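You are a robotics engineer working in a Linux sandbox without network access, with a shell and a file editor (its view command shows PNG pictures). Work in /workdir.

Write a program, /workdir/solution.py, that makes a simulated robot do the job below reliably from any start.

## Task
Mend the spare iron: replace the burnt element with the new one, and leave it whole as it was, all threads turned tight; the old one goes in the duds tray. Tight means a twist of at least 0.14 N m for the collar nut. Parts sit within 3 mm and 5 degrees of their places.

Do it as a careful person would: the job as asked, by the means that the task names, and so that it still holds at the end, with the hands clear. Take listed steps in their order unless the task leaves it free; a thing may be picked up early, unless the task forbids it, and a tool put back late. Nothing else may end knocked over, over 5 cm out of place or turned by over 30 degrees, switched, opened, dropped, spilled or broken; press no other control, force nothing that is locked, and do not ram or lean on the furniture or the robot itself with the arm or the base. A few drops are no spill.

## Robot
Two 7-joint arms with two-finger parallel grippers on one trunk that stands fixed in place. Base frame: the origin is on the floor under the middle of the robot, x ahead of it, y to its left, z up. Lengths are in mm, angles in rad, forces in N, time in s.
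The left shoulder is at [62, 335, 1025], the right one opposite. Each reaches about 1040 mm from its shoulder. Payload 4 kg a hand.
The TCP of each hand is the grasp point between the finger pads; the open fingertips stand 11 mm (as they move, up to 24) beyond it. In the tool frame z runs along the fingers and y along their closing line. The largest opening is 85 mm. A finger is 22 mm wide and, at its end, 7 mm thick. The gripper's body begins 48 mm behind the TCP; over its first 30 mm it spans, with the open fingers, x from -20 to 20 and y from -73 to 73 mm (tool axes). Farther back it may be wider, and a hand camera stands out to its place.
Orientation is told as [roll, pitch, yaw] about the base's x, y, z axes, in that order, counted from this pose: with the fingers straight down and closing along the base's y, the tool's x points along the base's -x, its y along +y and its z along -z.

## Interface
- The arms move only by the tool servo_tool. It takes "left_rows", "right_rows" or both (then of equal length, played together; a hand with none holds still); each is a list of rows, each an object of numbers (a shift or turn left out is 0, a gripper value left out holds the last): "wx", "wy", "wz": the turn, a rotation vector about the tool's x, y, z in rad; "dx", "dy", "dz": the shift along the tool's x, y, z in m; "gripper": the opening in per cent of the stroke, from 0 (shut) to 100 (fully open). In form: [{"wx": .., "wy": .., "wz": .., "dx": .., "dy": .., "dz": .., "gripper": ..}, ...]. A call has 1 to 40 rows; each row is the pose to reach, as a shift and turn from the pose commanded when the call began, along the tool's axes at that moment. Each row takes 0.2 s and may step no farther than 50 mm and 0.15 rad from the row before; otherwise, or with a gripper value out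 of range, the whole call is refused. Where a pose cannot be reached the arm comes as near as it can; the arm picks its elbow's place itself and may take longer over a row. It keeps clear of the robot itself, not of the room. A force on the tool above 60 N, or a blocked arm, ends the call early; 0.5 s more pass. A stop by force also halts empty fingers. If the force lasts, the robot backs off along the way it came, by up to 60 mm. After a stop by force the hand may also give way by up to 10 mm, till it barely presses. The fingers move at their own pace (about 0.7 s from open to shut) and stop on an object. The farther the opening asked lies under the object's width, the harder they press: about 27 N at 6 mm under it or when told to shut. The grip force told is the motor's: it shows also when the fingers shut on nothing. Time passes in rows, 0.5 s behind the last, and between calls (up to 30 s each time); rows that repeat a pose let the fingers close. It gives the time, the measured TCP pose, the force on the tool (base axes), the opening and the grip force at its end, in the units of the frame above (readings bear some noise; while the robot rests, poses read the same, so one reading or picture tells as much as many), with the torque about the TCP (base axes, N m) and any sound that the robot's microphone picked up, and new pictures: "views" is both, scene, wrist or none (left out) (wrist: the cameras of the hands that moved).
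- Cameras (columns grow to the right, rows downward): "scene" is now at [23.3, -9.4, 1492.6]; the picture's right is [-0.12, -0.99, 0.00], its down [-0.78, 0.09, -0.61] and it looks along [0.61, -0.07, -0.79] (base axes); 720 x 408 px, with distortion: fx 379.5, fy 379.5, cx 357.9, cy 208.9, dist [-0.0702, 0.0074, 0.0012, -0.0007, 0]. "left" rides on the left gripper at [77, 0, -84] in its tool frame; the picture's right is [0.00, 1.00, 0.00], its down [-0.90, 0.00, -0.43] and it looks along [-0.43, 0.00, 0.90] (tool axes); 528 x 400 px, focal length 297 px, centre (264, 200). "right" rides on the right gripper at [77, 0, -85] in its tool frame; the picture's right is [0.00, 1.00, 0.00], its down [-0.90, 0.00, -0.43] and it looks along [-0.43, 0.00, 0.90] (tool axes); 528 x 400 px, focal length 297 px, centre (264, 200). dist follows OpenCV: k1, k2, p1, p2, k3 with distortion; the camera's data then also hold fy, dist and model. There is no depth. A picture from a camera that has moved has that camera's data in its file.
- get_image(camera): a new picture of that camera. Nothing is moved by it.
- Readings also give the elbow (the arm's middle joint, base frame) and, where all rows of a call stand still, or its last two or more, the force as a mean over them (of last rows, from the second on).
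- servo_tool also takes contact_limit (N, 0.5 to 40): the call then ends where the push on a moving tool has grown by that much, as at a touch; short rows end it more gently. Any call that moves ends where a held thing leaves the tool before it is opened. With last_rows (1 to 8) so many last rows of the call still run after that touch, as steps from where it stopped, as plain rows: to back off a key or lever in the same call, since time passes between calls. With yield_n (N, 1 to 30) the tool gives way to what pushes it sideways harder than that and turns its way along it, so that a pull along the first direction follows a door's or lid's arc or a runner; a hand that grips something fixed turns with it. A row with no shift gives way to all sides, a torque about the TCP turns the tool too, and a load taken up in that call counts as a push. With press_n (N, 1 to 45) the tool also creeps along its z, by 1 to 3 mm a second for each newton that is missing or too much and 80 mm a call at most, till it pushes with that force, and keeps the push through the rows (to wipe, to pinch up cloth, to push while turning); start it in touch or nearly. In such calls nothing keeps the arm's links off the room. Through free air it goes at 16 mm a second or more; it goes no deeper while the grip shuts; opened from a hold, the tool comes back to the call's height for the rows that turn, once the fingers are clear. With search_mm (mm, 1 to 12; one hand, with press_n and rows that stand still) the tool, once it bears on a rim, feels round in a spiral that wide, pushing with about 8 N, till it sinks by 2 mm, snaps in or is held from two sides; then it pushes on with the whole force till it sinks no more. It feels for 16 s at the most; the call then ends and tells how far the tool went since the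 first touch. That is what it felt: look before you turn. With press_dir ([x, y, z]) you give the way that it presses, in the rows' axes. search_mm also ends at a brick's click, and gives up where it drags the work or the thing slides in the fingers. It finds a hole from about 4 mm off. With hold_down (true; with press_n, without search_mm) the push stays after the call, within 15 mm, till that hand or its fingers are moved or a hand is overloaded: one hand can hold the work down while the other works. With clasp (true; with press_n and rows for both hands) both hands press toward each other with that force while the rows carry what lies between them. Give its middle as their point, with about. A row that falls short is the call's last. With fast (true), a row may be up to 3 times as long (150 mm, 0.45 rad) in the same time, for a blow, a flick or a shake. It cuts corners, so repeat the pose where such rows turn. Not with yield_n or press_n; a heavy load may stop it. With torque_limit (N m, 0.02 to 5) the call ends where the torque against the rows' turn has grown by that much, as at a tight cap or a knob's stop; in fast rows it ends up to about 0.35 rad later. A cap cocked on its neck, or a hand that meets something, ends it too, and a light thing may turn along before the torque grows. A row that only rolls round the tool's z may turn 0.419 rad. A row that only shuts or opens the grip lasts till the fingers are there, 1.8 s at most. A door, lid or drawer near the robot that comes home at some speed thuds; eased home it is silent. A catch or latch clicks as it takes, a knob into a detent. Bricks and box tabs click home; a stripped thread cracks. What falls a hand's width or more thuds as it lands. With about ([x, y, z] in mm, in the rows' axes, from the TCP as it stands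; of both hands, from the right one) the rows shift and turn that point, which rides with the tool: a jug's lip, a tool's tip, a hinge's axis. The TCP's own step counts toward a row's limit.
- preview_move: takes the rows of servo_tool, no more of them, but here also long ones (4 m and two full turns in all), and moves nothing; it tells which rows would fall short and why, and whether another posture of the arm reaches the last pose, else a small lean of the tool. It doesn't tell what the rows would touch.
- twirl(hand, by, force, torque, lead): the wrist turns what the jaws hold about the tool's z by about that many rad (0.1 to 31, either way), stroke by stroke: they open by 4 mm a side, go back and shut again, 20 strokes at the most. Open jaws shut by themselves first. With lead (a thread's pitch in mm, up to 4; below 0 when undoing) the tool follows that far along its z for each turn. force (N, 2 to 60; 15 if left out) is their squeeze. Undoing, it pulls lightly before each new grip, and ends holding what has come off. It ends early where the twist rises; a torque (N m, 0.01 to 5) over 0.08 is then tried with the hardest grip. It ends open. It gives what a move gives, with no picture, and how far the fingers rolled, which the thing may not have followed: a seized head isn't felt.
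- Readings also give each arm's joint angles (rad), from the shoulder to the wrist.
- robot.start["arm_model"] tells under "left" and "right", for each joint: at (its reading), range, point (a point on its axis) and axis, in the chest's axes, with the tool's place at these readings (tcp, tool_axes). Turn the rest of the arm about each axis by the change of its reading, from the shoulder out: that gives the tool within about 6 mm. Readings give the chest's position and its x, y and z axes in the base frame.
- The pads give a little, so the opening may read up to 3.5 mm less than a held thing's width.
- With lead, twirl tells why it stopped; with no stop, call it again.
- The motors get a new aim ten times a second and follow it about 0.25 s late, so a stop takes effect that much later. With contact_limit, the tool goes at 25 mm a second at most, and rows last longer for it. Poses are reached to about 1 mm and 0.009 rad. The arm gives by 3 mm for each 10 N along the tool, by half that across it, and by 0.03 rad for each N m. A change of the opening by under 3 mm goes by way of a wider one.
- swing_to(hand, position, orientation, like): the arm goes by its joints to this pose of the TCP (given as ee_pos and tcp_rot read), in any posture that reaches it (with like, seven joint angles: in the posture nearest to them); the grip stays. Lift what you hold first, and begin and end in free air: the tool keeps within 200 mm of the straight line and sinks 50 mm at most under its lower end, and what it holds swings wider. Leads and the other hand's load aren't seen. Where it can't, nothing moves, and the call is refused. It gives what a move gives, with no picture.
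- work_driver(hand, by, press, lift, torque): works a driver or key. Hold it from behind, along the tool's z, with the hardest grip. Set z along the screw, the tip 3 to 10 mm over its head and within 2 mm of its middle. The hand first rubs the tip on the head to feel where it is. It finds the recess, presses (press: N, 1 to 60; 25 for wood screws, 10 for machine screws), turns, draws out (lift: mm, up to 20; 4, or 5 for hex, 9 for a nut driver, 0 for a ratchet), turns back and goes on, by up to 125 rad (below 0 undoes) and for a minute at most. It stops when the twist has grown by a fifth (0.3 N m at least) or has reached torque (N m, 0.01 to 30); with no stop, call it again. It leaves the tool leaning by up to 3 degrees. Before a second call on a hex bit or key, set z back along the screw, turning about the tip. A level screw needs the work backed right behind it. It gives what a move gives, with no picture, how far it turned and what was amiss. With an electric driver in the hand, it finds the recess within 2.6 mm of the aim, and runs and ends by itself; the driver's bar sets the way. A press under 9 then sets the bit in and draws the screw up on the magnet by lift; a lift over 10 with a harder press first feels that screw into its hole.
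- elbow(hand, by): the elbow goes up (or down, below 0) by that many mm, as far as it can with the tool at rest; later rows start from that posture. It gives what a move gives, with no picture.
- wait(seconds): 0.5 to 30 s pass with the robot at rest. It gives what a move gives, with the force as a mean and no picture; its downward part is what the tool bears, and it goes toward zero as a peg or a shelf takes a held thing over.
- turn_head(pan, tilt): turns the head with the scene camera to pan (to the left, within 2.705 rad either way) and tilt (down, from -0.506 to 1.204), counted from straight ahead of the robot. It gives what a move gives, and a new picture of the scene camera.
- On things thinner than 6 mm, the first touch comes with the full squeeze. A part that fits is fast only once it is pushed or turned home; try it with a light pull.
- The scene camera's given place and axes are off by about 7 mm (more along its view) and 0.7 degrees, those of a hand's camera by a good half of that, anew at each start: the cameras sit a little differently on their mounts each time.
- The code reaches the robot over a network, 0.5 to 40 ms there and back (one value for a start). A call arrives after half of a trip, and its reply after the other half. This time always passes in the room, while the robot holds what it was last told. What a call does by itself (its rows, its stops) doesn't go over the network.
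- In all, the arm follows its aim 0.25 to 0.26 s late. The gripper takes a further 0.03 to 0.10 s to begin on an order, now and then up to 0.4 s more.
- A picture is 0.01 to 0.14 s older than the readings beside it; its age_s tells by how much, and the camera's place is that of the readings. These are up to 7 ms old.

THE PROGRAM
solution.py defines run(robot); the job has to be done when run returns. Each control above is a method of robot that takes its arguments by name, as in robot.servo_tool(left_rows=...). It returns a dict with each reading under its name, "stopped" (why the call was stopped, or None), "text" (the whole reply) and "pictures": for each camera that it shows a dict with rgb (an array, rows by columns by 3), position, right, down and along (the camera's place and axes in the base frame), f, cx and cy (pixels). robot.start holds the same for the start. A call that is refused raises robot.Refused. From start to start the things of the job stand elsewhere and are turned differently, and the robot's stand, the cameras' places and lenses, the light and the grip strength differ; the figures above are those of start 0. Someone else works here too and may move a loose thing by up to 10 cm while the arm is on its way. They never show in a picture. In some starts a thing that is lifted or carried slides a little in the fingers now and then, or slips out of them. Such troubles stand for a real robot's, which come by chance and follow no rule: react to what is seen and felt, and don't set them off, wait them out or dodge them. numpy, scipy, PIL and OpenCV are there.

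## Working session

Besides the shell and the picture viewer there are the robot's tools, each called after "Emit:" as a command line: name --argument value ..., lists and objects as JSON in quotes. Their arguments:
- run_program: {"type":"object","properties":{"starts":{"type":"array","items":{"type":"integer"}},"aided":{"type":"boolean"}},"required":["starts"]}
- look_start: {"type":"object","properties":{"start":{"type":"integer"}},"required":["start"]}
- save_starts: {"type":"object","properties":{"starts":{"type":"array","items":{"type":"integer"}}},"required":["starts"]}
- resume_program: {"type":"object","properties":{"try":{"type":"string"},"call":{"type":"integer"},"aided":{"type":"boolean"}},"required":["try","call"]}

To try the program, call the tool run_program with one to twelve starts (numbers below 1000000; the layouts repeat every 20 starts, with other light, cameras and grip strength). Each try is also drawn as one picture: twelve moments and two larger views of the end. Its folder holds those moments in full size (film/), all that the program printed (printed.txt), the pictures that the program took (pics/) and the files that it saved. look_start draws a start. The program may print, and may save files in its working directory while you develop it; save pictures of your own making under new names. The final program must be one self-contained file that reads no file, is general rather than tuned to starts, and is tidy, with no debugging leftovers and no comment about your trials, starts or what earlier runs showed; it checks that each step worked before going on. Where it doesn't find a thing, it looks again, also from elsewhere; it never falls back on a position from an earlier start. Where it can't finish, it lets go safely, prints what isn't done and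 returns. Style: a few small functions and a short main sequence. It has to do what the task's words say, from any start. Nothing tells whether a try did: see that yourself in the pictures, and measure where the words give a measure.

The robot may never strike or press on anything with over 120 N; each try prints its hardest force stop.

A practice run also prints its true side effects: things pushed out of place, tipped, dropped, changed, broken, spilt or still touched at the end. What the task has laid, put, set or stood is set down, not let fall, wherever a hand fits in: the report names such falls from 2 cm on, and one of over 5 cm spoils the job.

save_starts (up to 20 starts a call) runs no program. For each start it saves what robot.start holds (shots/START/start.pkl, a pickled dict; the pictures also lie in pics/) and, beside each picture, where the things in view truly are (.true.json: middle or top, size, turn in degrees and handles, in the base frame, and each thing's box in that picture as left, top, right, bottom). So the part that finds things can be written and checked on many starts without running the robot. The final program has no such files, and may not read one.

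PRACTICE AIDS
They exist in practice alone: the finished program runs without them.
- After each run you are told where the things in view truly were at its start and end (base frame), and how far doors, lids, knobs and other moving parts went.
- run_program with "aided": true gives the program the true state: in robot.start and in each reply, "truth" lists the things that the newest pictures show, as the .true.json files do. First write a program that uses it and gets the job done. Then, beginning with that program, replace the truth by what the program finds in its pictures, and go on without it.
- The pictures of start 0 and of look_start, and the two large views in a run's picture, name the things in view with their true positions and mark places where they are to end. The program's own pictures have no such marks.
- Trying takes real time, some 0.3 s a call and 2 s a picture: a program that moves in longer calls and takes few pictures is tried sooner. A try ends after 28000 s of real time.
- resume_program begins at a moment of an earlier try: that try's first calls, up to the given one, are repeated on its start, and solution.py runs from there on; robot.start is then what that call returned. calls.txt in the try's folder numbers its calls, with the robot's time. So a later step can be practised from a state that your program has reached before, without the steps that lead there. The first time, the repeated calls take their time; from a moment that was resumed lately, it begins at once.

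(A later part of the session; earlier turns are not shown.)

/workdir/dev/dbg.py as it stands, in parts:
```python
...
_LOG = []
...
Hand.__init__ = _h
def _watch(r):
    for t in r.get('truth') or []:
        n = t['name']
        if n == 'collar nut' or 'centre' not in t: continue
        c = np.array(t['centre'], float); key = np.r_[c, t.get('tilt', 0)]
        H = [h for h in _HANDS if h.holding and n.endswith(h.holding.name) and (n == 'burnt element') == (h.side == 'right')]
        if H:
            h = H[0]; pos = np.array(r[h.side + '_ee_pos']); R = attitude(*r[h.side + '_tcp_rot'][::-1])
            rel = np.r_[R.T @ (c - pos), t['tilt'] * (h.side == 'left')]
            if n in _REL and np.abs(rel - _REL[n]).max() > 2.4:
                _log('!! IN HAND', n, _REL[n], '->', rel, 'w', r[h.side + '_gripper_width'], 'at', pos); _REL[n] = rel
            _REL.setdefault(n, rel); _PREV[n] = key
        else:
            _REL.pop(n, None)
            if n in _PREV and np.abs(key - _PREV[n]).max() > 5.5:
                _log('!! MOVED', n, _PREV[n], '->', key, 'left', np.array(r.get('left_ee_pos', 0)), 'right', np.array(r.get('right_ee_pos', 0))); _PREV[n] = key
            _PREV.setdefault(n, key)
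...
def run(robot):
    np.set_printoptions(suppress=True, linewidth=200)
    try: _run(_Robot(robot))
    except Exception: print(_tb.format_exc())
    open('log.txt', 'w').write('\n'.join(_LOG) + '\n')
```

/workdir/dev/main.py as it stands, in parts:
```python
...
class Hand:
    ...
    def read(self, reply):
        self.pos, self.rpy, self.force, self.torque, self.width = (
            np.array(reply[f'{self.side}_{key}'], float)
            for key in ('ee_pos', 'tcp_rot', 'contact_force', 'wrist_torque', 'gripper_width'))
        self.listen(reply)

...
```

Emit:
run_program --starts '[43,46,50,52,53,54,55,56,57,58,59,60]' --aided true

```text
start 43: the program ran to its end; ended at 160 s after 75 calls; force stops 0; side effects: si barrel is still touched; picture: runs/017_start43/film.png
truly, at the start (base frame, mm): hollow copper bit middle [400.0, -105.0, 964.0], turned -90.0 degrees; steel barrel middle [400.0, -105.0, 945.0], turned -90.0 degrees; new element middle [300.0, 40.0, 819.0], turned -81.0 degrees; collar nut middle [400.0, -105.0, 913.0], turned -90.0 degrees; duds top [408.0, -260.0, 784.0], turned -77.0 degrees; iron parts block middle [379.0, 53.0, 797.0], turned -81.0 degrees; spare iron stand middle [400.0, -105.0, 847.0], turned -90.0 degrees; duds tray middle [408.0, -260.0, 792.0], turned -77.0 degrees; parts scale tare button middle [536.0, -400.0, 799.0], slid to -0.0 (shut 0.0, open 2.0)
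truly, at the end (base frame, mm): hollow copper bit middle [400.0, -105.0, 964.0], turned -90.0 degrees; steel barrel middle [379.0, 53.0, 1064.0], turned -91.0 degrees; new element middle [300.0, 40.0, 819.0], turned -81.0 degrees; collar nut middle [379.0, 53.0, 1031.0], turned -46.0 degrees; burnt element middle [400.0, -105.0, 937.0], turned -90.0 degrees; duds top [408.0, -260.0, 784.0], turned -77.0 degrees; iron parts block middle [379.0, 53.0, 797.0], turned -81.0 degrees; spare iron stand middle [400.0, -105.0, 847.0], turned -90.0 degrees; scrap tray middle [555.0, -700.0, 791.0], turned -90.0 degrees; parts scale tare button middle [536.0, -400.0, 799.0], slid to -0.0 (shut 0.0, open 2.0); solid-core lead middle [580.0, -564.0, 782.0], turned 4.0 degrees; solid-core lead middle [580.0, -542.0, 782.0], turned -1.0 degrees; solid-core lead middle [580.0, -520.0, 782.0], turned -6.0 degrees; duds tray middle [408.0, -260.0, 792.0], turned -77.0 degrees; bench rag middle [673.0, -66.0, 783.0], its own corners [[507.0, 103.0, 784.0], [505.0, -220.0, 783.0], [828.0, -229.0, 784.0], [830.0, 95.0, 783.0]], 100% lying open; flux brush middle [584.0, -464.0, 784.0], turned 3.0 degrees
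truly, parts that move: parts scale tare button slides from 0 (shut) to 2 (open) mm: -0 at the start, -0 to -0 on the way, -0 at the end
Traceback (most recent call last):
  File "solution.py", line 737, in run
    try: _run(_Robot(robot))
         ~~~~^^^^^^^^^^^^^^^
  File "solution.py", line 656, in run
    steps[0][1]()
    ~~~~~~~~~~~^^
  File "solution.py", line 646, in <lambda>
    ('take off the barrel with its nut', lambda: job.set_aside(BARREL)),
                                                 ~~~~~~~~~~~~~^^^^^^^^
  File "solution.py", line 500, in set_aside
    self.put_on_block(part)
    ~~~~~~~~~~~~~~~~~^^^^^^
  File "solution.py", line 494, in put_on_block
    insist(f'the {part.name} does not go on the block',
    ~~~~~~^^^^^^^^^^^^^^^^^^^^^^^^^^^^^^^^^^^^^^^^^^^^^
  File "solution.py", line 638, in insist
    if not any(attempt() for _ in range(times)):
           ~~~^^^^^^^^^^^^^^^^^^^^^^^^^^^^^^^^^
  File "solution.py", line 638, in <genexpr>
    if not any(attempt() for _ in range(times)):
               ~~~~~~~^^
  File "solution.py", line 495, in <lambda>
    lambda: self.insert(part.on_block, self.over_block(part), 6))
                                       ~~~~~~~~~~~~~~~^^^^^^
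  File "solution.py", line 491, in over_block
    return raised(self.approach(self.left, BLOCK, hover, 1.0), part.on_block.grip - HOVER)
                  ~~~~~~~~~~~~~^^^^^^^^^^^^^^^^^^^^^^^^^^^^^^
  File "solution.py", line 714, in g
    r = f(s, *a, **kw)
  File "solution.py", line 386, in approach
    view = self.look_from_above(hand, thing)
  File "solution.py", line 374, in look_from_above
    view = hand.view()
  File "solution.py", line 333, in view
    view = View(self.picture(), self.mount)
                ~~~~~~~~~~~~^^
  File "solution.py", line 328, in picture
    reply = self.robot.get_image(camera=self.side)
  File "solution.py", line 701, in g
    _watch(r)
    ~~~~~~^^^
  File "solution.py", line 681, in _watch
    h = H[0]; pos = np.array(r[h.side + '_ee_pos']); R = attitude(*r[h.side + '_tcp_rot'][::-1])
                             ~^^^^^^^^^^^^^^^^^^^^
KeyError: 'left_ee_pos'

start 46: the program ran to its end; ended at 156 s after 75 calls; force stops 0; side effects: si barrel is still touched; picture: runs/017_start46/film.png
truly, at the start (base frame, mm): hollow copper bit middle [450.0, -105.0, 964.0], turned -90.0 degrees; steel barrel middle [450.0, -105.0, 945.0], turned -90.0 degrees; new element middle [375.0, 10.0, 819.0], turned -85.0 degrees; collar nut middle [450.0, -105.0, 913.0], turned -90.0 degrees; duds top [440.0, -259.0, 784.0], turned -70.0 degrees; iron parts block middle [455.0, 16.0, 797.0], turned -85.0 degrees; spare iron stand middle [450.0, -105.0, 847.0], turned -90.0 degrees
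truly, at the end (base frame, mm): hollow copper bit middle [450.0, -105.0, 964.0], turned -90.0 degrees; steel barrel middle [456.0, 16.0, 1064.0], turned -90.0 degrees; new element middle [375.0, 10.0, 819.0], turned -85.0 degrees; collar nut middle [456.0, 16.0, 1032.0], turned -47.0 degrees; burnt element middle [450.0, -105.0, 937.0], turned -90.0 degrees; duds top [440.0, -259.0, 784.0], turned -70.0 degrees; iron parts block middle [455.0, 16.0, 797.0], turned -85.0 degrees; spare iron stand middle [450.0, -105.0, 847.0], turned -90.0 degrees; duds tray middle [440.0, -259.0, 792.0], turned -70.0 degrees; bench rag middle [723.0, -66.0, 783.0], its own corners [[557.0, 103.0, 784.0], [555.0, -220.0, 783.0], [878.0, -229.0, 784.0], [880.0, 95.0, 783.0]], 100% lying open
truly, parts that move: parts scale tare button slides from 0 (shut) to 2 (open) mm: -0 at the start, -0 to -0 on the way, -0 at the end
Traceback (most recent call last):
  File "solution.py", line 737, in run
    try: _run(_Robot(robot))
         ~~~~^^^^^^^^^^^^^^^
  File "solution.py", line 656, in run
    steps[0][1]()
    ~~~~~~~~~~~^^
  File "solution.py", line 646, in <lambda>
    ('take off the barrel with its nut', lambda: job.set_aside(BARREL)),
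                                                 ~~~~~~~~~~~~~^^^^^^^^
  File "solution.py", line 500, in set_aside
    self.put_on_block(part)
    ~~~~~~~~~~~~~~~~~^^^^^^
  File "solution.py", line 494, in put_on_block
    insist(f'the {part.name} does not go on the block',
    ~~~~~~^^^^^^^^^^^^^^^^^^^^^^^^^^^^^^^^^^^^^^^^^^^^^
  File "solution.py", line 638, in insist
    if not any(attempt() for _ in range(times)):
           ~~~^^^^^^^^^^^^^^^^^^^^^^^^^^^^^^^^^
  File "solution.py", line 638, in <genexpr>
    if not any(attempt() for _ in range(times)):
               ~~~~~~~^^
  File "solution.py", line 495, in <lambda>
    lambda: self.insert(part.on_block, self.over_block(part), 6))
                                       ~~~~~~~~~~~~~~~^^^^^^
  File "solution.py", line 491, in over_block
    return raised(self.approach(self.left, BLOCK, hover, 1.0), part.on_block.grip - HOVER)
                  ~~~~~~~~~~~~~^^^^^^^^^^^^^^^^^^^^^^^^^^^^^^
  File "solution.py", line 714, in g
    r = f(s, *a, **kw)
  File "solution.py", line 386, in approach
    view = self.look_from_above(hand, thing)
  File "solution.py", line 374, in look_from_above
    view = hand.view()
  File "solution.py", line 333, in view
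    view = View(self.picture(), self.mount)
                ~~~~~~~~~~~~^^
  File "solution.py", line 328, in picture
    reply = self.robot.get_image(camera=self.side)
  File "solution.py", line 701, in g
    _watch(r)
    ~~~~~~^^^
  File "solution.py", line 681, in _watch
    h = H[0]; pos = np.array(r[h.side + '_ee_pos']); R = attitude(*r[h.side + '_tcp_rot'][::-1])
                             ~^^^^^^^^^^^^^^^^^^^^
KeyError: 'left_ee_pos'

start 50: the program ran to its end; ended at 159 s after 75 calls; force stops 0; side effects: si barrel is still touched; picture: runs/017_start50/film.png
truly, at the start (base frame, mm): hollow copper bit middle [450.0, -105.0, 964.0], turned -90.0 degrees; steel barrel middle [450.0, -105.0, 945.0], turned -90.0 degrees; new element middle [362.0, 63.0, 819.0], turned -91.0 degrees; collar nut middle [450.0, -105.0, 913.0], turned -90.0 degrees; duds top [415.0, -273.0, 784.0], turned -91.0 degrees; iron parts block middle [442.0, 61.0, 797.0], turned -91.0 degrees; spare iron stand middle [450.0, -105.0, 847.0], turned -90.0 degrees; duds tray middle [415.0, -273.0, 792.0], turned -91.0 degrees
truly, at the end (base frame, mm): hollow copper bit middle [450.0, -106.0, 963.0], turned -92.0 degrees; steel barrel middle [445.0, 60.0, 1065.0], turned -87.0 degrees; new element middle [362.0, 63.0, 819.0], turned -91.0 degrees; collar nut middle [445.0, 60.0, 1032.0], turned -44.0 degrees; burnt element middle [450.0, -106.0, 937.0], turned -93.0 degrees; duds top [415.0, -273.0, 784.0], turned -91.0 degrees; iron parts block middle [442.0, 61.0, 797.0], turned -91.0 degrees; spare iron stand middle [450.0, -105.0, 847.0], turned -90.0 degrees; bench rag middle [723.0, -66.0, 783.0], its own corners [[557.0, 103.0, 784.0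], [555.0, -220.0, 783.0], [878.0, -229.0, 784.0], [880.0, 95.0, 783.0]], 100% lying open; duds tray middle [415.0, -273.0, 792.0], turned -91.0 degrees
truly, parts that move: parts scale tare button slides from 0 (shut) to 2 (open) mm: -0 at the start, -0 to -0 on the way, -0 at the end
Traceback (most recent call last):
  File "solution.py", line 737, in run
    try: _run(_Robot(robot))
         ~~~~^^^^^^^^^^^^^^^
  File "solution.py", line 656, in run
    steps[0][1]()
    ~~~~~~~~~~~^^
  File "solution.py", line 646, in <lambda>
    ('take off the barrel with its nut', lambda: job.set_aside(BARREL)),
                                                 ~~~~~~~~~~~~~^^^^^^^^
  File "solution.py", line 500, in set_aside
    self.put_on_block(part)
    ~~~~~~~~~~~~~~~~~^^^^^^
  File "solution.py", line 494, in put_on_block
    insist(f'the {part.name} does not go on the block',
    ~~~~~~^^^^^^^^^^^^^^^^^^^^^^^^^^^^^^^^^^^^^^^^^^^^^
  File "solution.py", line 638, in insist
    if not any(attempt() for _ in range(times)):
           ~~~^^^^^^^^^^^^^^^^^^^^^^^^^^^^^^^^^
  File "solution.py", line 638, in <genexpr>
    if not any(attempt() for _ in range(times)):
               ~~~~~~~^^
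  File "solution.py", line 495, in <lambda>
    lambda: self.insert(part.on_block, self.over_block(part), 6))
                                       ~~~~~~~~~~~~~~~^^^^^^
  File "solution.py", line 491, in over_block
    return raised(self.approach(self.left, BLOCK, hover, 1.0), part.on_block.grip - HOVER)
                  ~~~~~~~~~~~~~^^^^^^^^^^^^^^^^^^^^^^^^^^^^^^
  File "solution.py", line 714, in g
    r = f(s, *a, **kw)
  File "solution.py", line 386, in approach
    view = self.look_from_above(hand, thing)
  File "solution.py", line 374, in look_from_above
    view = hand.view()
  File "solution.py", line 333, in view
    view = View(self.picture(), self.mount)
                ~~~~~~~~~~~~^^
  File "solution.py", line 328, in picture
    reply = self.robot.get_image(camera=self.side)
  File "solution.py", line 701, in g
    _watch(r)
    ~~~~~~^^^
  File "solution.py", line 681, in _watch
    h = H[0]; pos = np.array(r[h.side + '_ee_pos']); R = attitude(*r[h.side + '_tcp_rot'][::-1])
                             ~^^^^^^^^^^^^^^^^^^^^
KeyError: 'left_ee_pos'

start 52: the program ran to its end; ended at 167 s after 78 calls; force stops 0; side effects: si barrel is still touched; picture: runs/017_start52/film.png
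truly, at the start (base frame, mm): hollow copper bit middle [450.0, 95.0, 964.0], turned -90.0 degrees; steel barrel middle [450.0, 95.0, 945.0], turned -90.0 degrees; new element middle [359.0, 239.0, 819.0], turned -86.0 degrees; collar nut middle [450.0, 95.0, 913.0], turned -90.0 degrees; duds top [422.0, -68.0, 784.0], turned -101.0 degrees; duds tray middle [422.0, -68.0, 792.0], turned -101.0 degrees; parts scale tare button middle [586.0, -200.0, 799.0], slid to -0.0 (shut 0.0, open 2.0); spare iron stand middle [450.0, 95.0, 847.0], turned -90.0 degrees; iron parts block middle [439.0, 245.0, 797.0], turned -86.0 degrees; parts scale middle [672.0, -145.0, 789.0], turned -90.0 degrees; flux brush middle [634.0, -264.0, 784.0], turned 3.0 degrees; solid-core lead middle [630.0, -320.0, 782.0], turned -6.0 degrees
truly, at the end (base frame, mm): hollow copper bit middle [450.0, 95.0, 964.0], turned -90.0 degrees; steel barrel middle [440.0, 246.0, 1065.0], turned -90.0 degrees; new element middle [359.0, 239.0, 819.0], turned -86.0 degrees; collar nut middle [440.0, 246.0, 1033.0], turned -55.0 degrees; burnt element middle [450.0, 95.0, 937.0], turned -90.0 degrees; duds top [422.0, -68.0, 784.0], turned -101.0 degrees; iron parts block middle [439.0, 245.0, 797.0], turned -86.0 degrees; spare iron stand middle [450.0, 95.0, 847.0], turned -90.0 degrees; bench rag middle [723.0, 134.0, 783.0], its own corners [[557.0, 303.0, 784.0], [555.0, -20.0, 783.0], [878.0, -29.0, 784.0], [881.0, 295.0, 783.0]], 100% lying open; duds tray middle [422.0, -68.0, 792.0], turned -101.0 degrees; scrap tray middle [605.0, -500.0, 791.0], turned -90.0 degrees
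truly, parts that move: parts scale tare button slides from 0 (shut) to 2 (open) mm: -0 at the start, -0 to -0 on the way, -0 at the end
Traceback (most recent call last):
  File "solution.py", line 737, in run
    try: _run(_Robot(robot))
         ~~~~^^^^^^^^^^^^^^^
  File "solution.py", line 656, in run
    steps[0][1]()
    ~~~~~~~~~~~^^
  File "solution.py", line 646, in <lambda>
    ('take off the barrel with its nut', lambda: job.set_aside(BARREL)),
                                                 ~~~~~~~~~~~~~^^^^^^^^
  File "solution.py", line 500, in set_aside
    self.put_on_block(part)
    ~~~~~~~~~~~~~~~~~^^^^^^
  File "solution.py", line 494, in put_on_block
    insist(f'the {part.name} does not go on the block',
    ~~~~~~^^^^^^^^^^^^^^^^^^^^^^^^^^^^^^^^^^^^^^^^^^^^^
  File "solution.py", line 638, in insist
    if not any(attempt() for _ in range(times)):
           ~~~^^^^^^^^^^^^^^^^^^^^^^^^^^^^^^^^^
  File "solution.py", line 638, in <genexpr>
    if not any(attempt() for _ in range(times)):
               ~~~~~~~^^
  File "solution.py", line 495, in <lambda>
    lambda: self.insert(part.on_block, self.over_block(part), 6))
                                       ~~~~~~~~~~~~~~~^^^^^^
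  File "solution.py", line 491, in over_block
    return raised(self.approach(self.left, BLOCK, hover, 1.0), part.on_block.grip - HOVER)
                  ~~~~~~~~~~~~~^^^^^^^^^^^^^^^^^^^^^^^^^^^^^^
  File "solution.py", line 714, in g
    r = f(s, *a, **kw)
  File "solution.py", line 386, in approach
    view = self.look_from_above(hand, thing)
  File "solution.py", line 374, in look_from_above
    view = hand.view()
  File "solution.py", line 333, in view
    view = View(self.picture(), self.mount)
                ~~~~~~~~~~~~^^
  File "solution.py", line 328, in picture
    reply = self.robot.get_image(camera=self.side)
  File "solution.py", line 701, in g
    _watch(r)
    ~~~~~~^^^
  File "solution.py", line 681, in _watch
    h = H[0]; pos = np.array(r[h.side + '_ee_pos']); R = attitude(*r[h.side + '_tcp_rot'][::-1])
                             ~^^^^^^^^^^^^^^^^^^^^
KeyError: 'left_ee_pos'

start 53: the program ran to its end; ended at 164 s after 81 calls; force stops 0; side effects: si barrel is still touched; picture: runs/017_start53/film.png
truly, at the start (base frame, mm): hollow copper bit middle [500.0, -5.0, 964.0], turned -90.0 degrees; steel barrel middle [500.0, -5.0, 945.0], turned -90.0 degrees; new element middle [421.0, 125.0, 819.0], turned -86.0 degrees; collar nut middle [500.0, -5.0, 913.0], turned -90.0 degrees; duds top [479.0, -167.0, 784.0], turned -83.0 degrees; spare iron stand middle [500.0, -5.0, 847.0], turned -90.0 degrees; iron parts block middle [501.0, 131.0, 797.0], turned -86.0 degrees
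truly, at the end (base frame, mm): hollow copper bit middle [500.0, -5.0, 964.0], turned -90.0 degrees; steel barrel middle [503.0, 129.0, 1066.0], turned -90.0 degrees; new element middle [421.0, 125.0, 819.0], turned -86.0 degrees; collar nut middle [503.0, 128.0, 1034.0], turned -51.0 degrees; burnt element middle [500.0, -5.0, 937.0], turned -90.0 degrees; duds top [479.0, -167.0, 784.0], turned -83.0 degrees; iron parts block middle [501.0, 131.0, 797.0], turned -86.0 degrees; spare iron stand middle [500.0, -5.0, 847.0], turned -90.0 degrees; bench rag middle [773.0, 34.0, 783.0], its own corners [[607.0, 203.0, 784.0], [605.0, -120.0, 783.0], [928.0, -129.0, 784.0], [931.0, 195.0, 783.0]], 100% lying open; duds tray middle [479.0, -167.0, 792.0], turned -83.0 degrees
truly, parts that move: parts scale tare button slides from 0 (shut) to 2 (open) mm: -0 at the start, -0 to -0 on the way, -0 at the end
Traceback (most recent call last):
  File "solution.py", line 737, in run
    try: _run(_Robot(robot))
         ~~~~^^^^^^^^^^^^^^^
  File "solution.py", line 656, in run
    steps[0][1]()
    ~~~~~~~~~~~^^
  File "solution.py", line 646, in <lambda>
    ('take off the barrel with its nut', lambda: job.set_aside(BARREL)),
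                                                 ~~~~~~~~~~~~~^^^^^^^^
  File "solution.py", line 500, in set_aside
    self.put_on_block(part)
    ~~~~~~~~~~~~~~~~~^^^^^^
  File "solution.py", line 494, in put_on_block
    insist(f'the {part.name} does not go on the block',
    ~~~~~~^^^^^^^^^^^^^^^^^^^^^^^^^^^^^^^^^^^^^^^^^^^^^
  File "solution.py", line 638, in insist
    if not any(attempt() for _ in range(times)):
           ~~~^^^^^^^^^^^^^^^^^^^^^^^^^^^^^^^^^
  File "solution.py", line 638, in <genexpr>
    if not any(attempt() for _ in range(times)):
               ~~~~~~~^^
  File "solution.py", line 495, in <lambda>
    lambda: self.insert(part.on_block, self.over_block(part), 6))
                                       ~~~~~~~~~~~~~~~^^^^^^
  File "solution.py", line 491, in over_block
    return raised(self.approach(self.left, BLOCK, hover, 1.0), part.on_block.grip - HOVER)
                  ~~~~~~~~~~~~~^^^^^^^^^^^^^^^^^^^^^^^^^^^^^^
  File "solution.py", line 714, in g
    r = f(s, *a, **kw)
  File "solution.py", line 386, in approach
    view = self.look_from_above(hand, thing)
  File "solution.py", line 374, in look_from_above
    view = hand.view()
  File "solution.py", line 333, in view
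    view = View(self.picture(), self.mount)
                ~~~~~~~~~~~~^^
  File "solution.py", line 328, in picture
    reply = self.robot.get_image(camera=self.side)
  File "solution.py", line 701, in g
    _watch(r)
    ~~~~~~^^^
  File "solution.py", line 681, in _watch
    h = H[0]; pos = np.array(r[h.side + '_ee_pos']); R = attitude(*r[h.side + '_tcp_rot'][::-1])
                             ~^^^^^^^^^^^^^^^^^^^^
KeyError: 'left_ee_pos'

start 54: the program ran to its end; ended at 161 s after 78 calls; force stops 0; side effects: si barrel is still touched; picture: runs/017_start54/film.png
truly, at the start (base frame, mm): hollow copper bit middle [400.0, -55.0, 964.0], turned -90.0 degrees; steel barrel middle [400.0, -55.0, 945.0], turned -90.0 degrees; new element middle [298.0, 116.0, 819.0], turned -94.0 degrees; collar nut middle [400.0, -55.0, 913.0], turned -90.0 degrees; duds top [393.0, -236.0, 784.0], turned -88.0 degrees; spare iron stand middle [400.0, -55.0, 847.0], turned -90.0 degrees; iron parts block middle [378.0, 110.0, 797.0], turned -94.0 degrees; duds tray middle [393.0, -236.0, 792.0], turned -88.0 degrees
truly, at the end (base frame, mm): hollow copper bit middle [400.0, -55.0, 964.0], turned -90.0 degrees; steel barrel middle [377.0, 112.0, 1062.0], turned -90.0 degrees; new element middle [298.0, 116.0, 819.0], turned -94.0 degrees; collar nut middle [377.0, 112.0, 1030.0], turned -47.0 degrees; burnt element middle [400.0, -55.0, 937.0], turned -90.0 degrees; duds top [393.0, -236.0, 784.0], turned -88.0 degrees; iron parts block middle [378.0, 110.0, 797.0], turned -94.0 degrees; spare iron stand middle [400.0, -55.0, 847.0], turned -90.0 degrees; scrap tray middle [555.0, -650.0, 791.0], turned -90.0 degrees; solid-core lead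 middle [580.0, -514.0, 782.0], turned 4.0 degrees; solid-core lead middle [580.0, -492.0, 782.0], turned -1.0 degrees; bench rag middle [673.0, -16.0, 783.0], its own corners [[507.0, 153.0, 784.0], [505.0, -170.0, 783.0], [828.0, -179.0, 784.0], [831.0, 145.0, 783.0]], 100% lying open; solid-core lead middle [580.0, -470.0, 782.0], turned -6.0 degrees; parts scale tare button middle [536.0, -350.0, 799.0], slid to -0.0 (shut 0.0, open 2.0)
truly, parts that move: parts scale tare button slides from 0 (shut) to 2 (open) mm: -0 at the start, -0 to -0 on the way, -0 at the end
Traceback (most recent call last):
  File "solution.py", line 737, in run
    try: _run(_Robot(robot))
         ~~~~^^^^^^^^^^^^^^^
  File "solution.py", line 656, in run
    steps[0][1]()
    ~~~~~~~~~~~^^
  File "solution.py", line 646, in <lambda>
    ('take off the barrel with its nut', lambda: job.set_aside(BARREL)),
                                                 ~~~~~~~~~~~~~^^^^^^^^
  File "solution.py", line 500, in set_aside
    self.put_on_block(part)
    ~~~~~~~~~~~~~~~~~^^^^^^
  File "solution.py", line 494, in put_on_block
    insist(f'the {part.name} does not go on the block',
    ~~~~~~^^^^^^^^^^^^^^^^^^^^^^^^^^^^^^^^^^^^^^^^^^^^^
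  File "solution.py", line 638, in insist
    if not any(attempt() for _ in range(times)):
           ~~~^^^^^^^^^^^^^^^^^^^^^^^^^^^^^^^^^
  File "solution.py", line 638, in <genexpr>
    if not any(attempt() for _ in range(times)):
               ~~~~~~~^^
  File "solution.py", line 495, in <lambda>
    lambda: self.insert(part.on_block, self.over_block(part), 6))
                                       ~~~~~~~~~~~~~~~^^^^^^
  File "solution.py", line 491, in over_block
    return raised(self.approach(self.left, BLOCK, hover, 1.0), part.on_block.grip - HOVER)
                  ~~~~~~~~~~~~~^^^^^^^^^^^^^^^^^^^^^^^^^^^^^^
  File "solution.py", line 714, in g
    r = f(s, *a, **kw)
  File "solution.py", line 386, in approach
    view = self.look_from_above(hand, thing)
  File "solution.py", line 374, in look_from_above
    view = hand.view()
  File "solution.py", line 333, in view
    view = View(self.picture(), self.mount)
                ~~~~~~~~~~~~^^
  File "solution.py", line 328, in picture
    reply = self.robot.get_image(camera=self.side)
  File "solution.py", line 701, in g
    _watch(r)
    ~~~~~~^^^
  File "solution.py", line 681, in _watch
    h = H[0]; pos = np.array(r[h.side + '_ee_pos']); R = attitude(*r[h.side + '_tcp_rot'][::-1])
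                             ~^^^^^^^^^^^^^^^^^^^^
KeyError: 'left_ee_pos'

start 55: the program ran to its end; ended at 160 s after 81 calls; force stops 0; side effects: si barrel is still touched; picture: runs/017_start55/film.png
truly, at the start (base frame, mm): hollow copper bit middle [550.0, -5.0, 964.0], turned -90.0 degrees; steel barrel middle [550.0, -5.0, 945.0], turned -90.0 degrees; new element middle [475.0, 108.0, 819.0], turned -90.0 degrees; collar nut middle [550.0, -5.0, 913.0], turned -90.0 degrees; duds top [560.0, -149.0, 784.0], turned -99.0 degrees; duds tray middle [560.0, -149.0, 792.0], turned -99.0 degrees; spare iron stand middle [550.0, -5.0, 847.0], turned -90.0 degrees; iron parts block middle [555.0, 108.0, 797.0], turned -90.0 degrees; parts scale tare button middle [686.0, -300.0, 799.0], slid to -0.0 (shut 0.0, open 2.0)
truly, at the end (base frame, mm): hollow copper bit middle [550.0, -5.0, 964.0], turned -90.0 degrees; steel barrel middle [556.0, 108.0, 1065.0], turned -90.0 degrees; new element middle [475.0, 108.0, 819.0], turned -90.0 degrees; collar nut middle [557.0, 109.0, 1033.0], turned -48.0 degrees; burnt element middle [550.0, -5.0, 937.0], turned -90.0 degrees; duds top [560.0, -149.0, 784.0], turned -99.0 degrees; iron parts block middle [555.0, 108.0, 797.0], turned -90.0 degrees; spare iron stand middle [550.0, -5.0, 847.0], turned -90.0 degrees; duds tray middle [560.0, -149.0, 792.0], turned -99.0 degrees; bench rag middle [823.0, 34.0, 783.0], its own corners [[657.0, 203.0, 784.0], [655.0, -120.0, 783.0], [978.0, -129.0, 784.0], [981.0, 195.0, 783.0]], 100% lying open
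truly, parts that move: parts scale tare button slides from 0 (shut) to 2 (open) mm: -0 at the start, -0 to -0 on the way, -0 at the end
Traceback (most recent call last):
  File "solution.py", line 737, in run
    try: _run(_Robot(robot))
         ~~~~^^^^^^^^^^^^^^^
  File "solution.py", line 656, in run
    steps[0][1]()
    ~~~~~~~~~~~^^
  File "solution.py", line 646, in <lambda>
    ('take off the barrel with its nut', lambda: job.set_aside(BARREL)),
                                                 ~~~~~~~~~~~~~^^^^^^^^
  File "solution.py", line 500, in set_aside
    self.put_on_block(part)
    ~~~~~~~~~~~~~~~~~^^^^^^
  File "solution.py", line 494, in put_on_block
    insist(f'the {part.name} does not go on the block',
    ~~~~~~^^^^^^^^^^^^^^^^^^^^^^^^^^^^^^^^^^^^^^^^^^^^^
  File "solution.py", line 638, in insist
    if not any(attempt() for _ in range(times)):
           ~~~^^^^^^^^^^^^^^^^^^^^^^^^^^^^^^^^^
  File "solution.py", line 638, in <genexpr>
    if not any(attempt() for _ in range(times)):
               ~~~~~~~^^
  File "solution.py", line 495, in <lambda>
    lambda: self.insert(part.on_block, self.over_block(part), 6))
                                       ~~~~~~~~~~~~~~~^^^^^^
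  File "solution.py", line 491, in over_block
    return raised(self.approach(self.left, BLOCK, hover, 1.0), part.on_block.grip - HOVER)
                  ~~~~~~~~~~~~~^^^^^^^^^^^^^^^^^^^^^^^^^^^^^^
  File "solution.py", line 714, in g
    r = f(s, *a, **kw)
  File "solution.py", line 386, in approach
    view = self.look_from_above(hand, thing)
  File "solution.py", line 374, in look_from_above
    view = hand.view()
  File "solution.py", line 333, in view
    view = View(self.picture(), self.mount)
                ~~~~~~~~~~~~^^
  File "solution.py", line 328, in picture
    reply = self.robot.get_image(camera=self.side)
  File "solution.py", line 701, in g
    _watch(r)
    ~~~~~~^^^
  File "solution.py", line 681, in _watch
    h = H[0]; pos = np.array(r[h.side + '_ee_pos']); R = attitude(*r[h.side + '_tcp_rot'][::-1])
                             ~^^^^^^^^^^^^^^^^^^^^
KeyError: 'left_ee_pos'

start 56: the program ran to its end; ended at 160 s after 78 calls; force stops 0; side effects: si barrel is still touched; picture: runs/017_start56/film.png
truly, at the start (base frame, mm): hollow copper bit middle [400.0, -55.0, 964.0], turned -90.0 degrees; steel barrel middle [400.0, -55.0, 945.0], turned -90.0 degrees; new element middle [300.0, 79.0, 819.0], turned -102.0 degrees; collar nut middle [400.0, -55.0, 913.0], turned -90.0 degrees; duds top [361.0, -220.0, 784.0], turned -89.0 degrees; iron parts block middle [379.0, 62.0, 797.0], turned -102.0 degrees; spare iron stand middle [400.0, -55.0, 847.0], turned -90.0 degrees; duds tray middle [361.0, -220.0, 792.0], turned -89.0 degrees; parts scale tare button middle [536.0, -350.0, 799.0], slid to -0.0 (shut 0.0, open 2.0)
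truly, at the end (base frame, mm): hollow copper bit middle [400.0, -55.0, 964.0], turned -90.0 degrees; steel barrel middle [377.0, 64.0, 1064.0], turned -90.0 degrees; new element middle [300.0, 79.0, 819.0], turned -102.0 degrees; collar nut middle [377.0, 63.0, 1032.0], turned -47.0 degrees; burnt element middle [400.0, -55.0, 937.0], turned -90.0 degrees; duds top [361.0, -220.0, 784.0], turned -89.0 degrees; iron parts block middle [379.0, 62.0, 797.0], turned -102.0 degrees; spare iron stand middle [400.0, -55.0, 847.0], turned -90.0 degrees; duds tray middle [361.0, -220.0, 792.0], turned -89.0 degrees; scrap tray middle [555.0, -650.0, 791.0], turned -90.0 degrees; bench rag middle [673.0, -16.0, 783.0], its own corners [[507.0, 153.0, 784.0], [505.0, -170.0, 783.0], [828.0, -179.0, 784.0], [831.0, 145.0, 783.0]], 100% lying open; solid-core lead middle [580.0, -514.0, 782.0], turned 4.0 degrees; solid-core lead middle [580.0, -492.0, 782.0], turned -1.0 degrees; solid-core lead middle [580.0, -470.0, 782.0], turned -6.0 degrees; parts scale tare button middle [536.0, -350.0, 799.0], slid to -0.0 (shut 0.0, open 2.0)
truly, parts that move: parts scale tare button slides from 0 (shut) to 2 (open) mm: -0 at the start, -0 to -0 on the way, -0 at the end
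Traceback (most recent call last):
  File "solution.py", line 737, in run
    try: _run(_Robot(robot))
         ~~~~^^^^^^^^^^^^^^^
  File "solution.py", line 656, in run
    steps[0][1]()
    ~~~~~~~~~~~^^
  File "solution.py", line 646, in <lambda>
    ('take off the barrel with its nut', lambda: job.set_aside(BARREL)),
                                                 ~~~~~~~~~~~~~^^^^^^^^
  File "solution.py", line 500, in set_aside
    self.put_on_block(part)
    ~~~~~~~~~~~~~~~~~^^^^^^
  File "solution.py", line 494, in put_on_block
    insist(f'the {part.name} does not go on the block',
    ~~~~~~^^^^^^^^^^^^^^^^^^^^^^^^^^^^^^^^^^^^^^^^^^^^^
  File "solution.py", line 638, in insist
    if not any(attempt() for _ in range(times)):
           ~~~^^^^^^^^^^^^^^^^^^^^^^^^^^^^^^^^^
  File "solution.py", line 638, in <genexpr>
    if not any(attempt() for _ in range(times)):
               ~~~~~~~^^
  File "solution.py", line 495, in <lambda>
    lambda: self.insert(part.on_block, self.over_block(part), 6))
                                       ~~~~~~~~~~~~~~~^^^^^^
  File "solution.py", line 491, in over_block
    return raised(self.approach(self.left, BLOCK, hover, 1.0), part.on_block.grip - HOVER)
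                  ~~~~~~~~~~~~~^^^^^^^^^^^^^^^^^^^^^^^^^^^^^^
  File "solution.py", line 714, in g
    r = f(s, *a, **kw)
  File "solution.py", line 386, in approach
    view = self.look_from_above(hand, thing)
  File "solution.py", line 374, in look_from_above
    view = hand.view()
  File "solution.py", line 333, in view
    view = View(self.picture(), self.mount)
                ~~~~~~~~~~~~^^
  File "solution.py", line 328, in picture
    reply = self.robot.get_image(camera=self.side)
  File "solution.py", line 701, in g
    _watch(r)
    ~~~~~~^^^
  File "solution.py", line 681, in _watch
    h = H[0]; pos = np.array(r[h.side + '_ee_pos']); R = attitude(*r[h.side + '_tcp_rot'][::-1])
                             ~^^^^^^^^^^^^^^^^^^^^
KeyError: 'left_ee_pos'

start 57: the program ran to its end; ended at 161 s after 75 calls; force stops 0; side effects: si barrel is still touched; picture: runs/017_start57/film.png
truly, at the start (base frame, mm): hollow copper bit middle [400.0, 95.0, 964.0], turned -90.0 degrees; steel barrel middle [400.0, 95.0, 945.0], turned -90.0 degrees; new element middle [325.0, 191.0, 819.0], turned -88.0 degrees; collar nut middle [400.0, 95.0, 913.0], turned -90.0 degrees; duds top [365.0, -41.0, 784.0], turned -111.0 degrees; duds tray middle [365.0, -41.0, 792.0], turned -111.0 degrees; iron parts block middle [405.0, 193.0, 797.0], turned -88.0 degrees; spare iron stand middle [400.0, 95.0, 847.0], turned -90.0 degrees; parts scale tare button middle [536.0, -200.0, 799.0], slid to -0.0 (shut 0.0, open 2.0)
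truly, at the end (base frame, mm): hollow copper bit middle [400.0, 95.0, 964.0], turned -90.0 degrees; steel barrel middle [403.0, 194.0, 1066.0], turned -90.0 degrees; new element middle [325.0, 191.0, 819.0], turned -88.0 degrees; collar nut middle [404.0, 194.0, 1033.0], turned -48.0 degrees; burnt element middle [400.0, 95.0, 937.0], turned -90.0 degrees; duds top [365.0, -41.0, 784.0], turned -111.0 degrees; spare iron stand middle [400.0, 95.0, 847.0], turned -90.0 degrees; iron parts block middle [405.0, 193.0, 797.0], turned -88.0 degrees; duds tray middle [365.0, -41.0, 792.0], turned -111.0 degrees; bench rag middle [673.0, 134.0, 783.0], its own corners [[507.0, 303.0, 784.0], [505.0, -20.0, 783.0], [828.0, -29.0, 784.0], [831.0, 295.0, 783.0]], 100% lying open; scrap tray middle [555.0, -500.0, 791.0], turned -90.0 degrees
truly, parts that move: parts scale tare button slides from 0 (shut) to 2 (open) mm: -0 at the start, -0 to -0 on the way, -0 at the end
Traceback (most recent call last):
  File "solution.py", line 737, in run
    try: _run(_Robot(robot))
         ~~~~^^^^^^^^^^^^^^^
  File "solution.py", line 656, in run
    steps[0][1]()
    ~~~~~~~~~~~^^
  File "solution.py", line 646, in <lambda>
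    ('take off the barrel with its nut', lambda: job.set_aside(BARREL)),
                                                 ~~~~~~~~~~~~~^^^^^^^^
  File "solution.py", line 500, in set_aside
    self.put_on_block(part)
    ~~~~~~~~~~~~~~~~~^^^^^^
  File "solution.py", line 494, in put_on_block
    insist(f'the {part.name} does not go on the block',
    ~~~~~~^^^^^^^^^^^^^^^^^^^^^^^^^^^^^^^^^^^^^^^^^^^^^
  File "solution.py", line 638, in insist
    if not any(attempt() for _ in range(times)):
           ~~~^^^^^^^^^^^^^^^^^^^^^^^^^^^^^^^^^
  File "solution.py", line 638, in <genexpr>
    if not any(attempt() for _ in range(times)):
               ~~~~~~~^^
  File "solution.py", line 495, in <lambda>
    lambda: self.insert(part.on_block, self.over_block(part), 6))
                                       ~~~~~~~~~~~~~~~^^^^^^
  File "solution.py", line 491, in over_block
    return raised(self.approach(self.left, BLOCK, hover, 1.0), part.on_block.grip - HOVER)
                  ~~~~~~~~~~~~~^^^^^^^^^^^^^^^^^^^^^^^^^^^^^^
  File "solution.py", line 714, in g
    r = f(s, *a, **kw)
  File "solution.py", line 386, in approach
    view = self.look_from_above(hand, thing)
  File "solution.py", line 374, in look_from_above
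    view = hand.view()
  File "solution.py", line 333, in view
    view = View(self.picture(), self.mount)
                ~~~~~~~~~~~~^^
  File "solution.py", line 328, in picture
    reply = self.robot.get_image(camera=self.side)
  File "solution.py", line 701, in g
    _watch(r)
    ~~~~~~^^^
  File "solution.py", line 681, in _watch
    h = H[0]; pos = np.array(r[h.side + '_ee_pos']); R = attitude(*r[h.side + '_tcp_rot'][::-1])
                             ~^^^^^^^^^^^^^^^^^^^^
KeyError: 'left_ee_pos'

start 58: the program ran to its end; ended at 163 s after 78 calls; force stops 0; side effects: si barrel is still touched; picture: runs/017_start58/film.png
truly, at the start (base frame, mm): hollow copper bit middle [350.0, -5.0, 964.0], turned -90.0 degrees; steel barrel middle [350.0, -5.0, 945.0], turned -90.0 degrees; new element middle [275.0, 99.0, 819.0], turned -78.0 degrees; collar nut middle [350.0, -5.0, 913.0], turned -90.0 degrees; duds top [321.0, -172.0, 784.0], turned -120.0 degrees; parts scale tare button middle [486.0, -300.0, 799.0], slid to -0.0 (shut 0.0, open 2.0); iron parts block middle [354.0, 116.0, 797.0], turned -78.0 degrees; duds tray middle [321.0, -172.0, 792.0], turned -120.0 degrees; spare iron stand middle [350.0, -5.0, 847.0], turned -90.0 degrees; parts scale middle [572.0, -245.0, 789.0], turned -90.0 degrees; flux brush middle [534.0, -364.0, 784.0], turned 3.0 degrees; bench rag middle [623.0, 34.0, 783.0], its own corners [[457.0, 203.0, 784.0], [455.0, -120.0, 783.0], [778.0, -129.0, 784.0], [781.0, 195.0, 783.0]], 100% lying open; solid-core lead middle [530.0, -420.0, 782.0], turned -6.0 degrees; solid-core lead middle [530.0, -442.0, 782.0], turned -1.0 degrees; lid middle [820.0, -85.0, 990.0], turned -90.0 degrees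; solid-core lead middle [530.0, -464.0, 782.0], turned 4.0 degrees
truly, at the end (base frame, mm): hollow copper bit middle [350.0, -5.0, 964.0], turned -90.0 degrees; steel barrel middle [353.0, 117.0, 1065.0], turned -90.0 degrees; new element middle [275.0, 99.0, 819.0], turned -78.0 degrees; collar nut middle [353.0, 117.0, 1032.0], turned -44.0 degrees; burnt element middle [350.0, -5.0, 937.0], turned -90.0 degrees; duds top [321.0, -172.0, 784.0], turned -120.0 degrees; iron parts block middle [354.0, 116.0, 797.0], turned -78.0 degrees; spare iron stand middle [350.0, -5.0, 847.0], turned -90.0 degrees; scrap tray middle [505.0, -600.0, 791.0], turned -90.0 degrees; solid-core lead middle [530.0, -464.0, 782.0], turned 4.0 degrees; bench rag middle [623.0, 34.0, 783.0], its own corners [[457.0, 203.0, 784.0], [455.0, -120.0, 783.0], [778.0, -129.0, 784.0], [781.0, 195.0, 783.0]], 100% lying open; duds tray middle [321.0, -172.0, 792.0], turned -120.0 degrees; solid-core lead middle [530.0, -442.0, 782.0], turned -1.0 degrees; solid-core lead middle [530.0, -420.0, 782.0], turned -6.0 degrees; test key middle [625.0, -592.0, 816.0], slid to -0.0 (shut 0.0, open 2.0); left table drawer middle [403.0, -540.0, 671.0], slid to 0.0 (shut 0.0, open 320.0)
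truly, parts that move: parts scale tare button slides from 0 (shut) to 2 (open) mm: -0 at the start, -0 to -0 on the way, -0 at the end; test key slides from 0 (shut) to 2 (open) mm: -0 at the start, -0 to -0 on the way, -0 at the end; left table drawer slides from 0 (shut) to 320 (open) mm: 0 at the start, 0 to 0 on the way, 0 at the end
Traceback (most recent call last):
  File "solution.py", line 737, in run
    try: _run(_Robot(robot))
         ~~~~^^^^^^^^^^^^^^^
  File "solution.py", line 656, in run
    steps[0][1]()
    ~~~~~~~~~~~^^
  File "solution.py", line 646, in <lambda>
    ('take off the barrel with its nut', lambda: job.set_aside(BARREL)),
                                                 ~~~~~~~~~~~~~^^^^^^^^
  File "solution.py", line 500, in set_aside
    self.put_on_block(part)
    ~~~~~~~~~~~~~~~~~^^^^^^
  File "solution.py", line 494, in put_on_block
    insist(f'the {part.name} does not go on the block',
    ~~~~~~^^^^^^^^^^^^^^^^^^^^^^^^^^^^^^^^^^^^^^^^^^^^^
  File "solution.py", line 638, in insist
    if not any(attempt() for _ in range(times)):
           ~~~^^^^^^^^^^^^^^^^^^^^^^^^^^^^^^^^^
  File "solution.py", line 638, in <genexpr>
    if not any(attempt() for _ in range(times)):
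               ~~~~~~~^^
  File "solution.py", line 495, in <lambda>
    lambda: self.insert(part.on_block, self.over_block(part), 6))
                                       ~~~~~~~~~~~~~~~^^^^^^
  File "solution.py", line 491, in over_block
    return raised(self.approach(self.left, BLOCK, hover, 1.0), part.on_block.grip - HOVER)
                  ~~~~~~~~~~~~~^^^^^^^^^^^^^^^^^^^^^^^^^^^^^^
  File "solution.py", line 714, in g
    r = f(s, *a, **kw)
  File "solution.py", line 386, in approach
    view = self.look_from_above(hand, thing)
  File "solution.py", line 374, in look_from_above
    view = hand.view()
  File "solution.py", line 333, in view
    view = View(self.picture(), self.mount)
                ~~~~~~~~~~~~^^
  File "solution.py", line 328, in picture
    reply = self.robot.get_image(camera=self.side)
  File "solution.py", line 701, in g
    _watch(r)
    ~~~~~~^^^
  File "solution.py", line 681, in _watch
    h = H[0]; pos = np.array(r[h.side + '_ee_pos']); R = attitude(*r[h.side + '_tcp_rot'][::-1])
                             ~^^^^^^^^^^^^^^^^^^^^
KeyError: 'left_ee_pos'

start 59: the program ran to its end; ended at 162 s after 75 calls; force stops 0; side effects: si barrel is still touched; picture: runs/017_start59/film.png
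truly, at the start (base frame, mm): hollow copper bit middle [450.0, -5.0, 964.0], turned -90.0 degrees; steel barrel middle [450.0, -5.0, 945.0], turned -90.0 degrees; new element middle [373.0, 97.0, 819.0], turned -79.0 degrees; collar nut middle [450.0, -5.0, 913.0], turned -90.0 degrees; duds top [431.0, -164.0, 784.0], turned -60.0 degrees; duds tray middle [431.0, -164.0, 792.0], turned -60.0 degrees; parts scale tare button middle [586.0, -300.0, 799.0], slid to -0.0 (shut 0.0, open 2.0); spare iron stand middle [450.0, -5.0, 847.0], turned -90.0 degrees; iron parts block middle [452.0, 112.0, 797.0], turned -79.0 degrees; parts scale middle [672.0, -245.0, 789.0], turned -90.0 degrees; flux brush middle [634.0, -364.0, 784.0], turned 3.0 degrees
truly, at the end (base frame, mm): hollow copper bit middle [450.0, -5.0, 964.0], turned -90.0 degrees; steel barrel middle [452.0, 109.0, 1066.0], turned -93.0 degrees; new element middle [373.0, 97.0, 819.0], turned -79.0 degrees; collar nut middle [453.0, 109.0, 1034.0], turned -44.0 degrees; burnt element middle [450.0, -5.0, 937.0], turned -90.0 degrees; duds top [431.0, -164.0, 784.0], turned -60.0 degrees; iron parts block middle [452.0, 112.0, 797.0], turned -79.0 degrees; spare iron stand middle [450.0, -5.0, 847.0], turned -90.0 degrees; duds tray middle [431.0, -164.0, 792.0], turned -60.0 degrees; bench rag middle [723.0, 34.0, 783.0], its own corners [[557.0, 203.0, 784.0], [555.0, -120.0, 783.0], [878.0, -129.0, 784.0], [881.0, 195.0, 783.0]], 100% lying open; scrap tray middle [605.0, -600.0, 791.0], turned -90.0 degrees
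truly, parts that move: parts scale tare button slides from 0 (shut) to 2 (open) mm: -0 at the start, -0 to -0 on the way, -0 at the end
Traceback (most recent call last):
  File "solution.py", line 737, in run
    try: _run(_Robot(robot))
         ~~~~^^^^^^^^^^^^^^^
  File "solution.py", line 656, in run
    steps[0][1]()
    ~~~~~~~~~~~^^
  File "solution.py", line 646, in <lambda>
    ('take off the barrel with its nut', lambda: job.set_aside(BARREL)),
                                                 ~~~~~~~~~~~~~^^^^^^^^
  File "solution.py", line 500, in set_aside
    self.put_on_block(part)
    ~~~~~~~~~~~~~~~~~^^^^^^
  File "solution.py", line 494, in put_on_block
    insist(f'the {part.name} does not go on the block',
    ~~~~~~^^^^^^^^^^^^^^^^^^^^^^^^^^^^^^^^^^^^^^^^^^^^^
  File "solution.py", line 638, in insist
    if not any(attempt() for _ in range(times)):
           ~~~^^^^^^^^^^^^^^^^^^^^^^^^^^^^^^^^^
  File "solution.py", line 638, in <genexpr>
    if not any(attempt() for _ in range(times)):
               ~~~~~~~^^
  File "solution.py", line 495, in <lambda>
    lambda: self.insert(part.on_block, self.over_block(part), 6))
                                       ~~~~~~~~~~~~~~~^^^^^^
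  File "solution.py", line 491, in over_block
    return raised(self.approach(self.left, BLOCK, hover, 1.0), part.on_block.grip - HOVER)
                  ~~~~~~~~~~~~~^^^^^^^^^^^^^^^^^^^^^^^^^^^^^^
  File "solution.py", line 714, in g
    r = f(s, *a, **kw)
  File "solution.py", line 386, in approach
    view = self.look_from_above(hand, thing)
  File "solution.py", line 374, in look_from_above
    view = hand.view()
  File "solution.py", line 333, in view
    view = View(self.picture(), self.mount)
                ~~~~~~~~~~~~^^
  File "solution.py", line 328, in picture
    reply = self.robot.get_image(camera=self.side)
  File "solution.py", line 701, in g
    _watch(r)
    ~~~~~~^^^
  File "solution.py", line 681, in _watch
    h = H[0]; pos = np.array(r[h.side + '_ee_pos']); R = attitude(*r[h.side + '_tcp_rot'][::-1])
                             ~^^^^^^^^^^^^^^^^^^^^
KeyError: 'left_ee_pos'

start 60: the program ran to its end; ended at 159 s after 78 calls; force stops 0; side effects: si barrel is still touched; picture: runs/017_start60/film.png
truly, at the start (base frame, mm): hollow copper bit middle [550.0, -5.0, 964.0], turned -90.0 degrees; steel barrel middle [550.0, -5.0, 945.0], turned -90.0 degrees; new element middle [444.0, 117.0, 819.0], turned -91.0 degrees; collar nut middle [550.0, -5.0, 913.0], turned -90.0 degrees; duds top [513.0, -166.0, 784.0], turned -68.0 degrees; duds tray middle [513.0, -166.0, 792.0], turned -68.0 degrees; spare iron stand middle [550.0, -5.0, 847.0], turned -90.0 degrees; iron parts block middle [524.0, 116.0, 797.0], turned -91.0 degrees
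truly, at the end (base frame, mm): hollow copper bit middle [550.0, -5.0, 964.0], turned -90.0 degrees; steel barrel middle [524.0, 116.0, 1065.0], turned -89.0 degrees; new element middle [444.0, 117.0, 819.0], turned -91.0 degrees; collar nut middle [524.0, 116.0, 1033.0], turned -57.0 degrees; burnt element middle [550.0, -5.0, 937.0], turned -90.0 degrees; duds top [513.0, -166.0, 784.0], turned -68.0 degrees; iron parts block middle [524.0, 116.0, 797.0], turned -91.0 degrees; spare iron stand middle [550.0, -5.0, 847.0], turned -90.0 degrees; duds tray middle [513.0, -166.0, 792.0], turned -68.0 degrees; bench rag middle [823.0, 34.0, 783.0], its own corners [[657.0, 203.0, 784.0], [655.0, -120.0, 783.0], [978.0, -129.0, 784.0], [981.0, 195.0, 783.0]], 100% lying open
truly, parts that move: parts scale tare button slides from 0 (shut) to 2 (open) mm: -0 at the start, -0 to -0 on the way, -0 at the end
Traceback (most recent call last):
  File "solution.py", line 737, in run
    try: _run(_Robot(robot))
         ~~~~^^^^^^^^^^^^^^^
  File "solution.py", line 656, in run
    steps[0][1]()
    ~~~~~~~~~~~^^
  File "solution.py", line 646, in <lambda>
    ('take off the barrel with its nut', lambda: job.set_aside(BARREL)),
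                                                 ~~~~~~~~~~~~~^^^^^^^^
  File "solution.py", line 500, in set_aside
    self.put_on_block(part)
    ~~~~~~~~~~~~~~~~~^^^^^^
  File "solution.py", line 494, in put_on_block
    insist(f'the {part.name} does not go on the block',
    ~~~~~~^^^^^^^^^^^^^^^^^^^^^^^^^^^^^^^^^^^^^^^^^^^^^
  File "solution.py", line 638, in insist
    if not any(attempt() for _ in range(times)):
           ~~~^^^^^^^^^^^^^^^^^^^^^^^^^^^^^^^^^
  File "solution.py", line 638, in <genexpr>
    if not any(attempt() for _ in range(times)):
               ~~~~~~~^^
  File "solution.py", line 495, in <lambda>
    lambda: self.insert(part.on_block, self.over_block(part), 6))
                                       ~~~~~~~~~~~~~~~^^^^^^
  File "solution.py", line 491, in over_block
    return raised(self.approach(self.left, BLOCK, hover, 1.0), part.on_block.grip - HOVER)
                  ~~~~~~~~~~~~~^^^^^^^^^^^^^^^^^^^^^^^^^^^^^^
  File "solution.py", line 714, in g
    r = f(s, *a, **kw)
  File "solution.py", line 386, in approach
    view = self.look_from_above(hand, thing)
  File "solution.py", line 374, in look_from_above
    view = hand.view()
  File "solution.py", line 333, in view
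    view = View(self.picture(), self.mount)
                ~~~~~~~~~~~~^^
  File "solution.py", line 328, in picture
    reply = self.robot.get_image(camera=self.side)
  File "solution.py", line 701, in g
    _watch(r)
    ~~~~~~^^^
  File "solution.py", line 681, in _watch
    h = H[0]; pos = np.array(r[h.side + '_ee_pos']); R = attitude(*r[h.side + '_tcp_rot'][::-1])
                             ~^^^^^^^^^^^^^^^^^^^^
KeyError: 'left_ee_pos'
```

```bash
cd /workdir && python3 - <<'EOF'
d=open('dev/dbg.py').read()
d=d.replace("def _watch(r):\n","def _watch(r):\n    if 'left_ee_pos' not in r: return\n")
d=d.replace("except Exception: print(_tb.format_exc())","except Exception as e: _LOG.append(_tb.format_exc()); print('CRASH', repr(e))")
open('dev/dbg.py','w').write(d)
EOF
cat dev/main.py dev/dbg.py > solution.py; python3 -c "import solution"; rm -rf runs/017_*
```

```text
(no output)
```

Emit:
run_program --starts '[50]' --aided true

```text
start 50: the program ran to its end; ended at 481 s after 272 calls; force stops 0; side effects: none; picture: runs/018_start50/film.png
truly, at the start (base frame, mm): hollow copper bit middle [450.0, -105.0, 964.0], turned -90.0 degrees; steel barrel middle [450.0, -105.0, 945.0], turned -90.0 degrees; new element middle [362.0, 63.0, 819.0], turned -91.0 degrees; collar nut middle [450.0, -105.0, 913.0], turned -90.0 degrees; duds top [415.0, -273.0, 784.0], turned -91.0 degrees; iron parts block middle [442.0, 61.0, 797.0], turned -91.0 degrees; spare iron stand middle [450.0, -105.0, 847.0], turned -90.0 degrees; duds tray middle [415.0, -273.0, 792.0], turned -91.0 degrees
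truly, at the end (base frame, mm): hollow copper bit middle [450.0, -105.0, 964.0], turned -89.0 degrees; steel barrel middle [450.0, -106.0, 945.0], turned -88.0 degrees; collar nut middle [450.0, -105.0, 913.0], turned -48.0 degrees; burnt element middle [426.0, -274.0, 790.0], turned -88.0 degrees; duds top [415.0, -272.0, 784.0], turned -91.0 degrees; parts scale tare button middle [586.0, -400.0, 799.0], slid to -0.0 (shut 0.0, open 2.0); duds tray middle [415.0, -272.0, 792.0], turned -91.0 degrees
truly, parts that move: parts scale tare button slides from 0 (shut) to 2 (open) mm: -0 at the start, -0 to -0 on the way, -0 at the end
The iron is mended.
```

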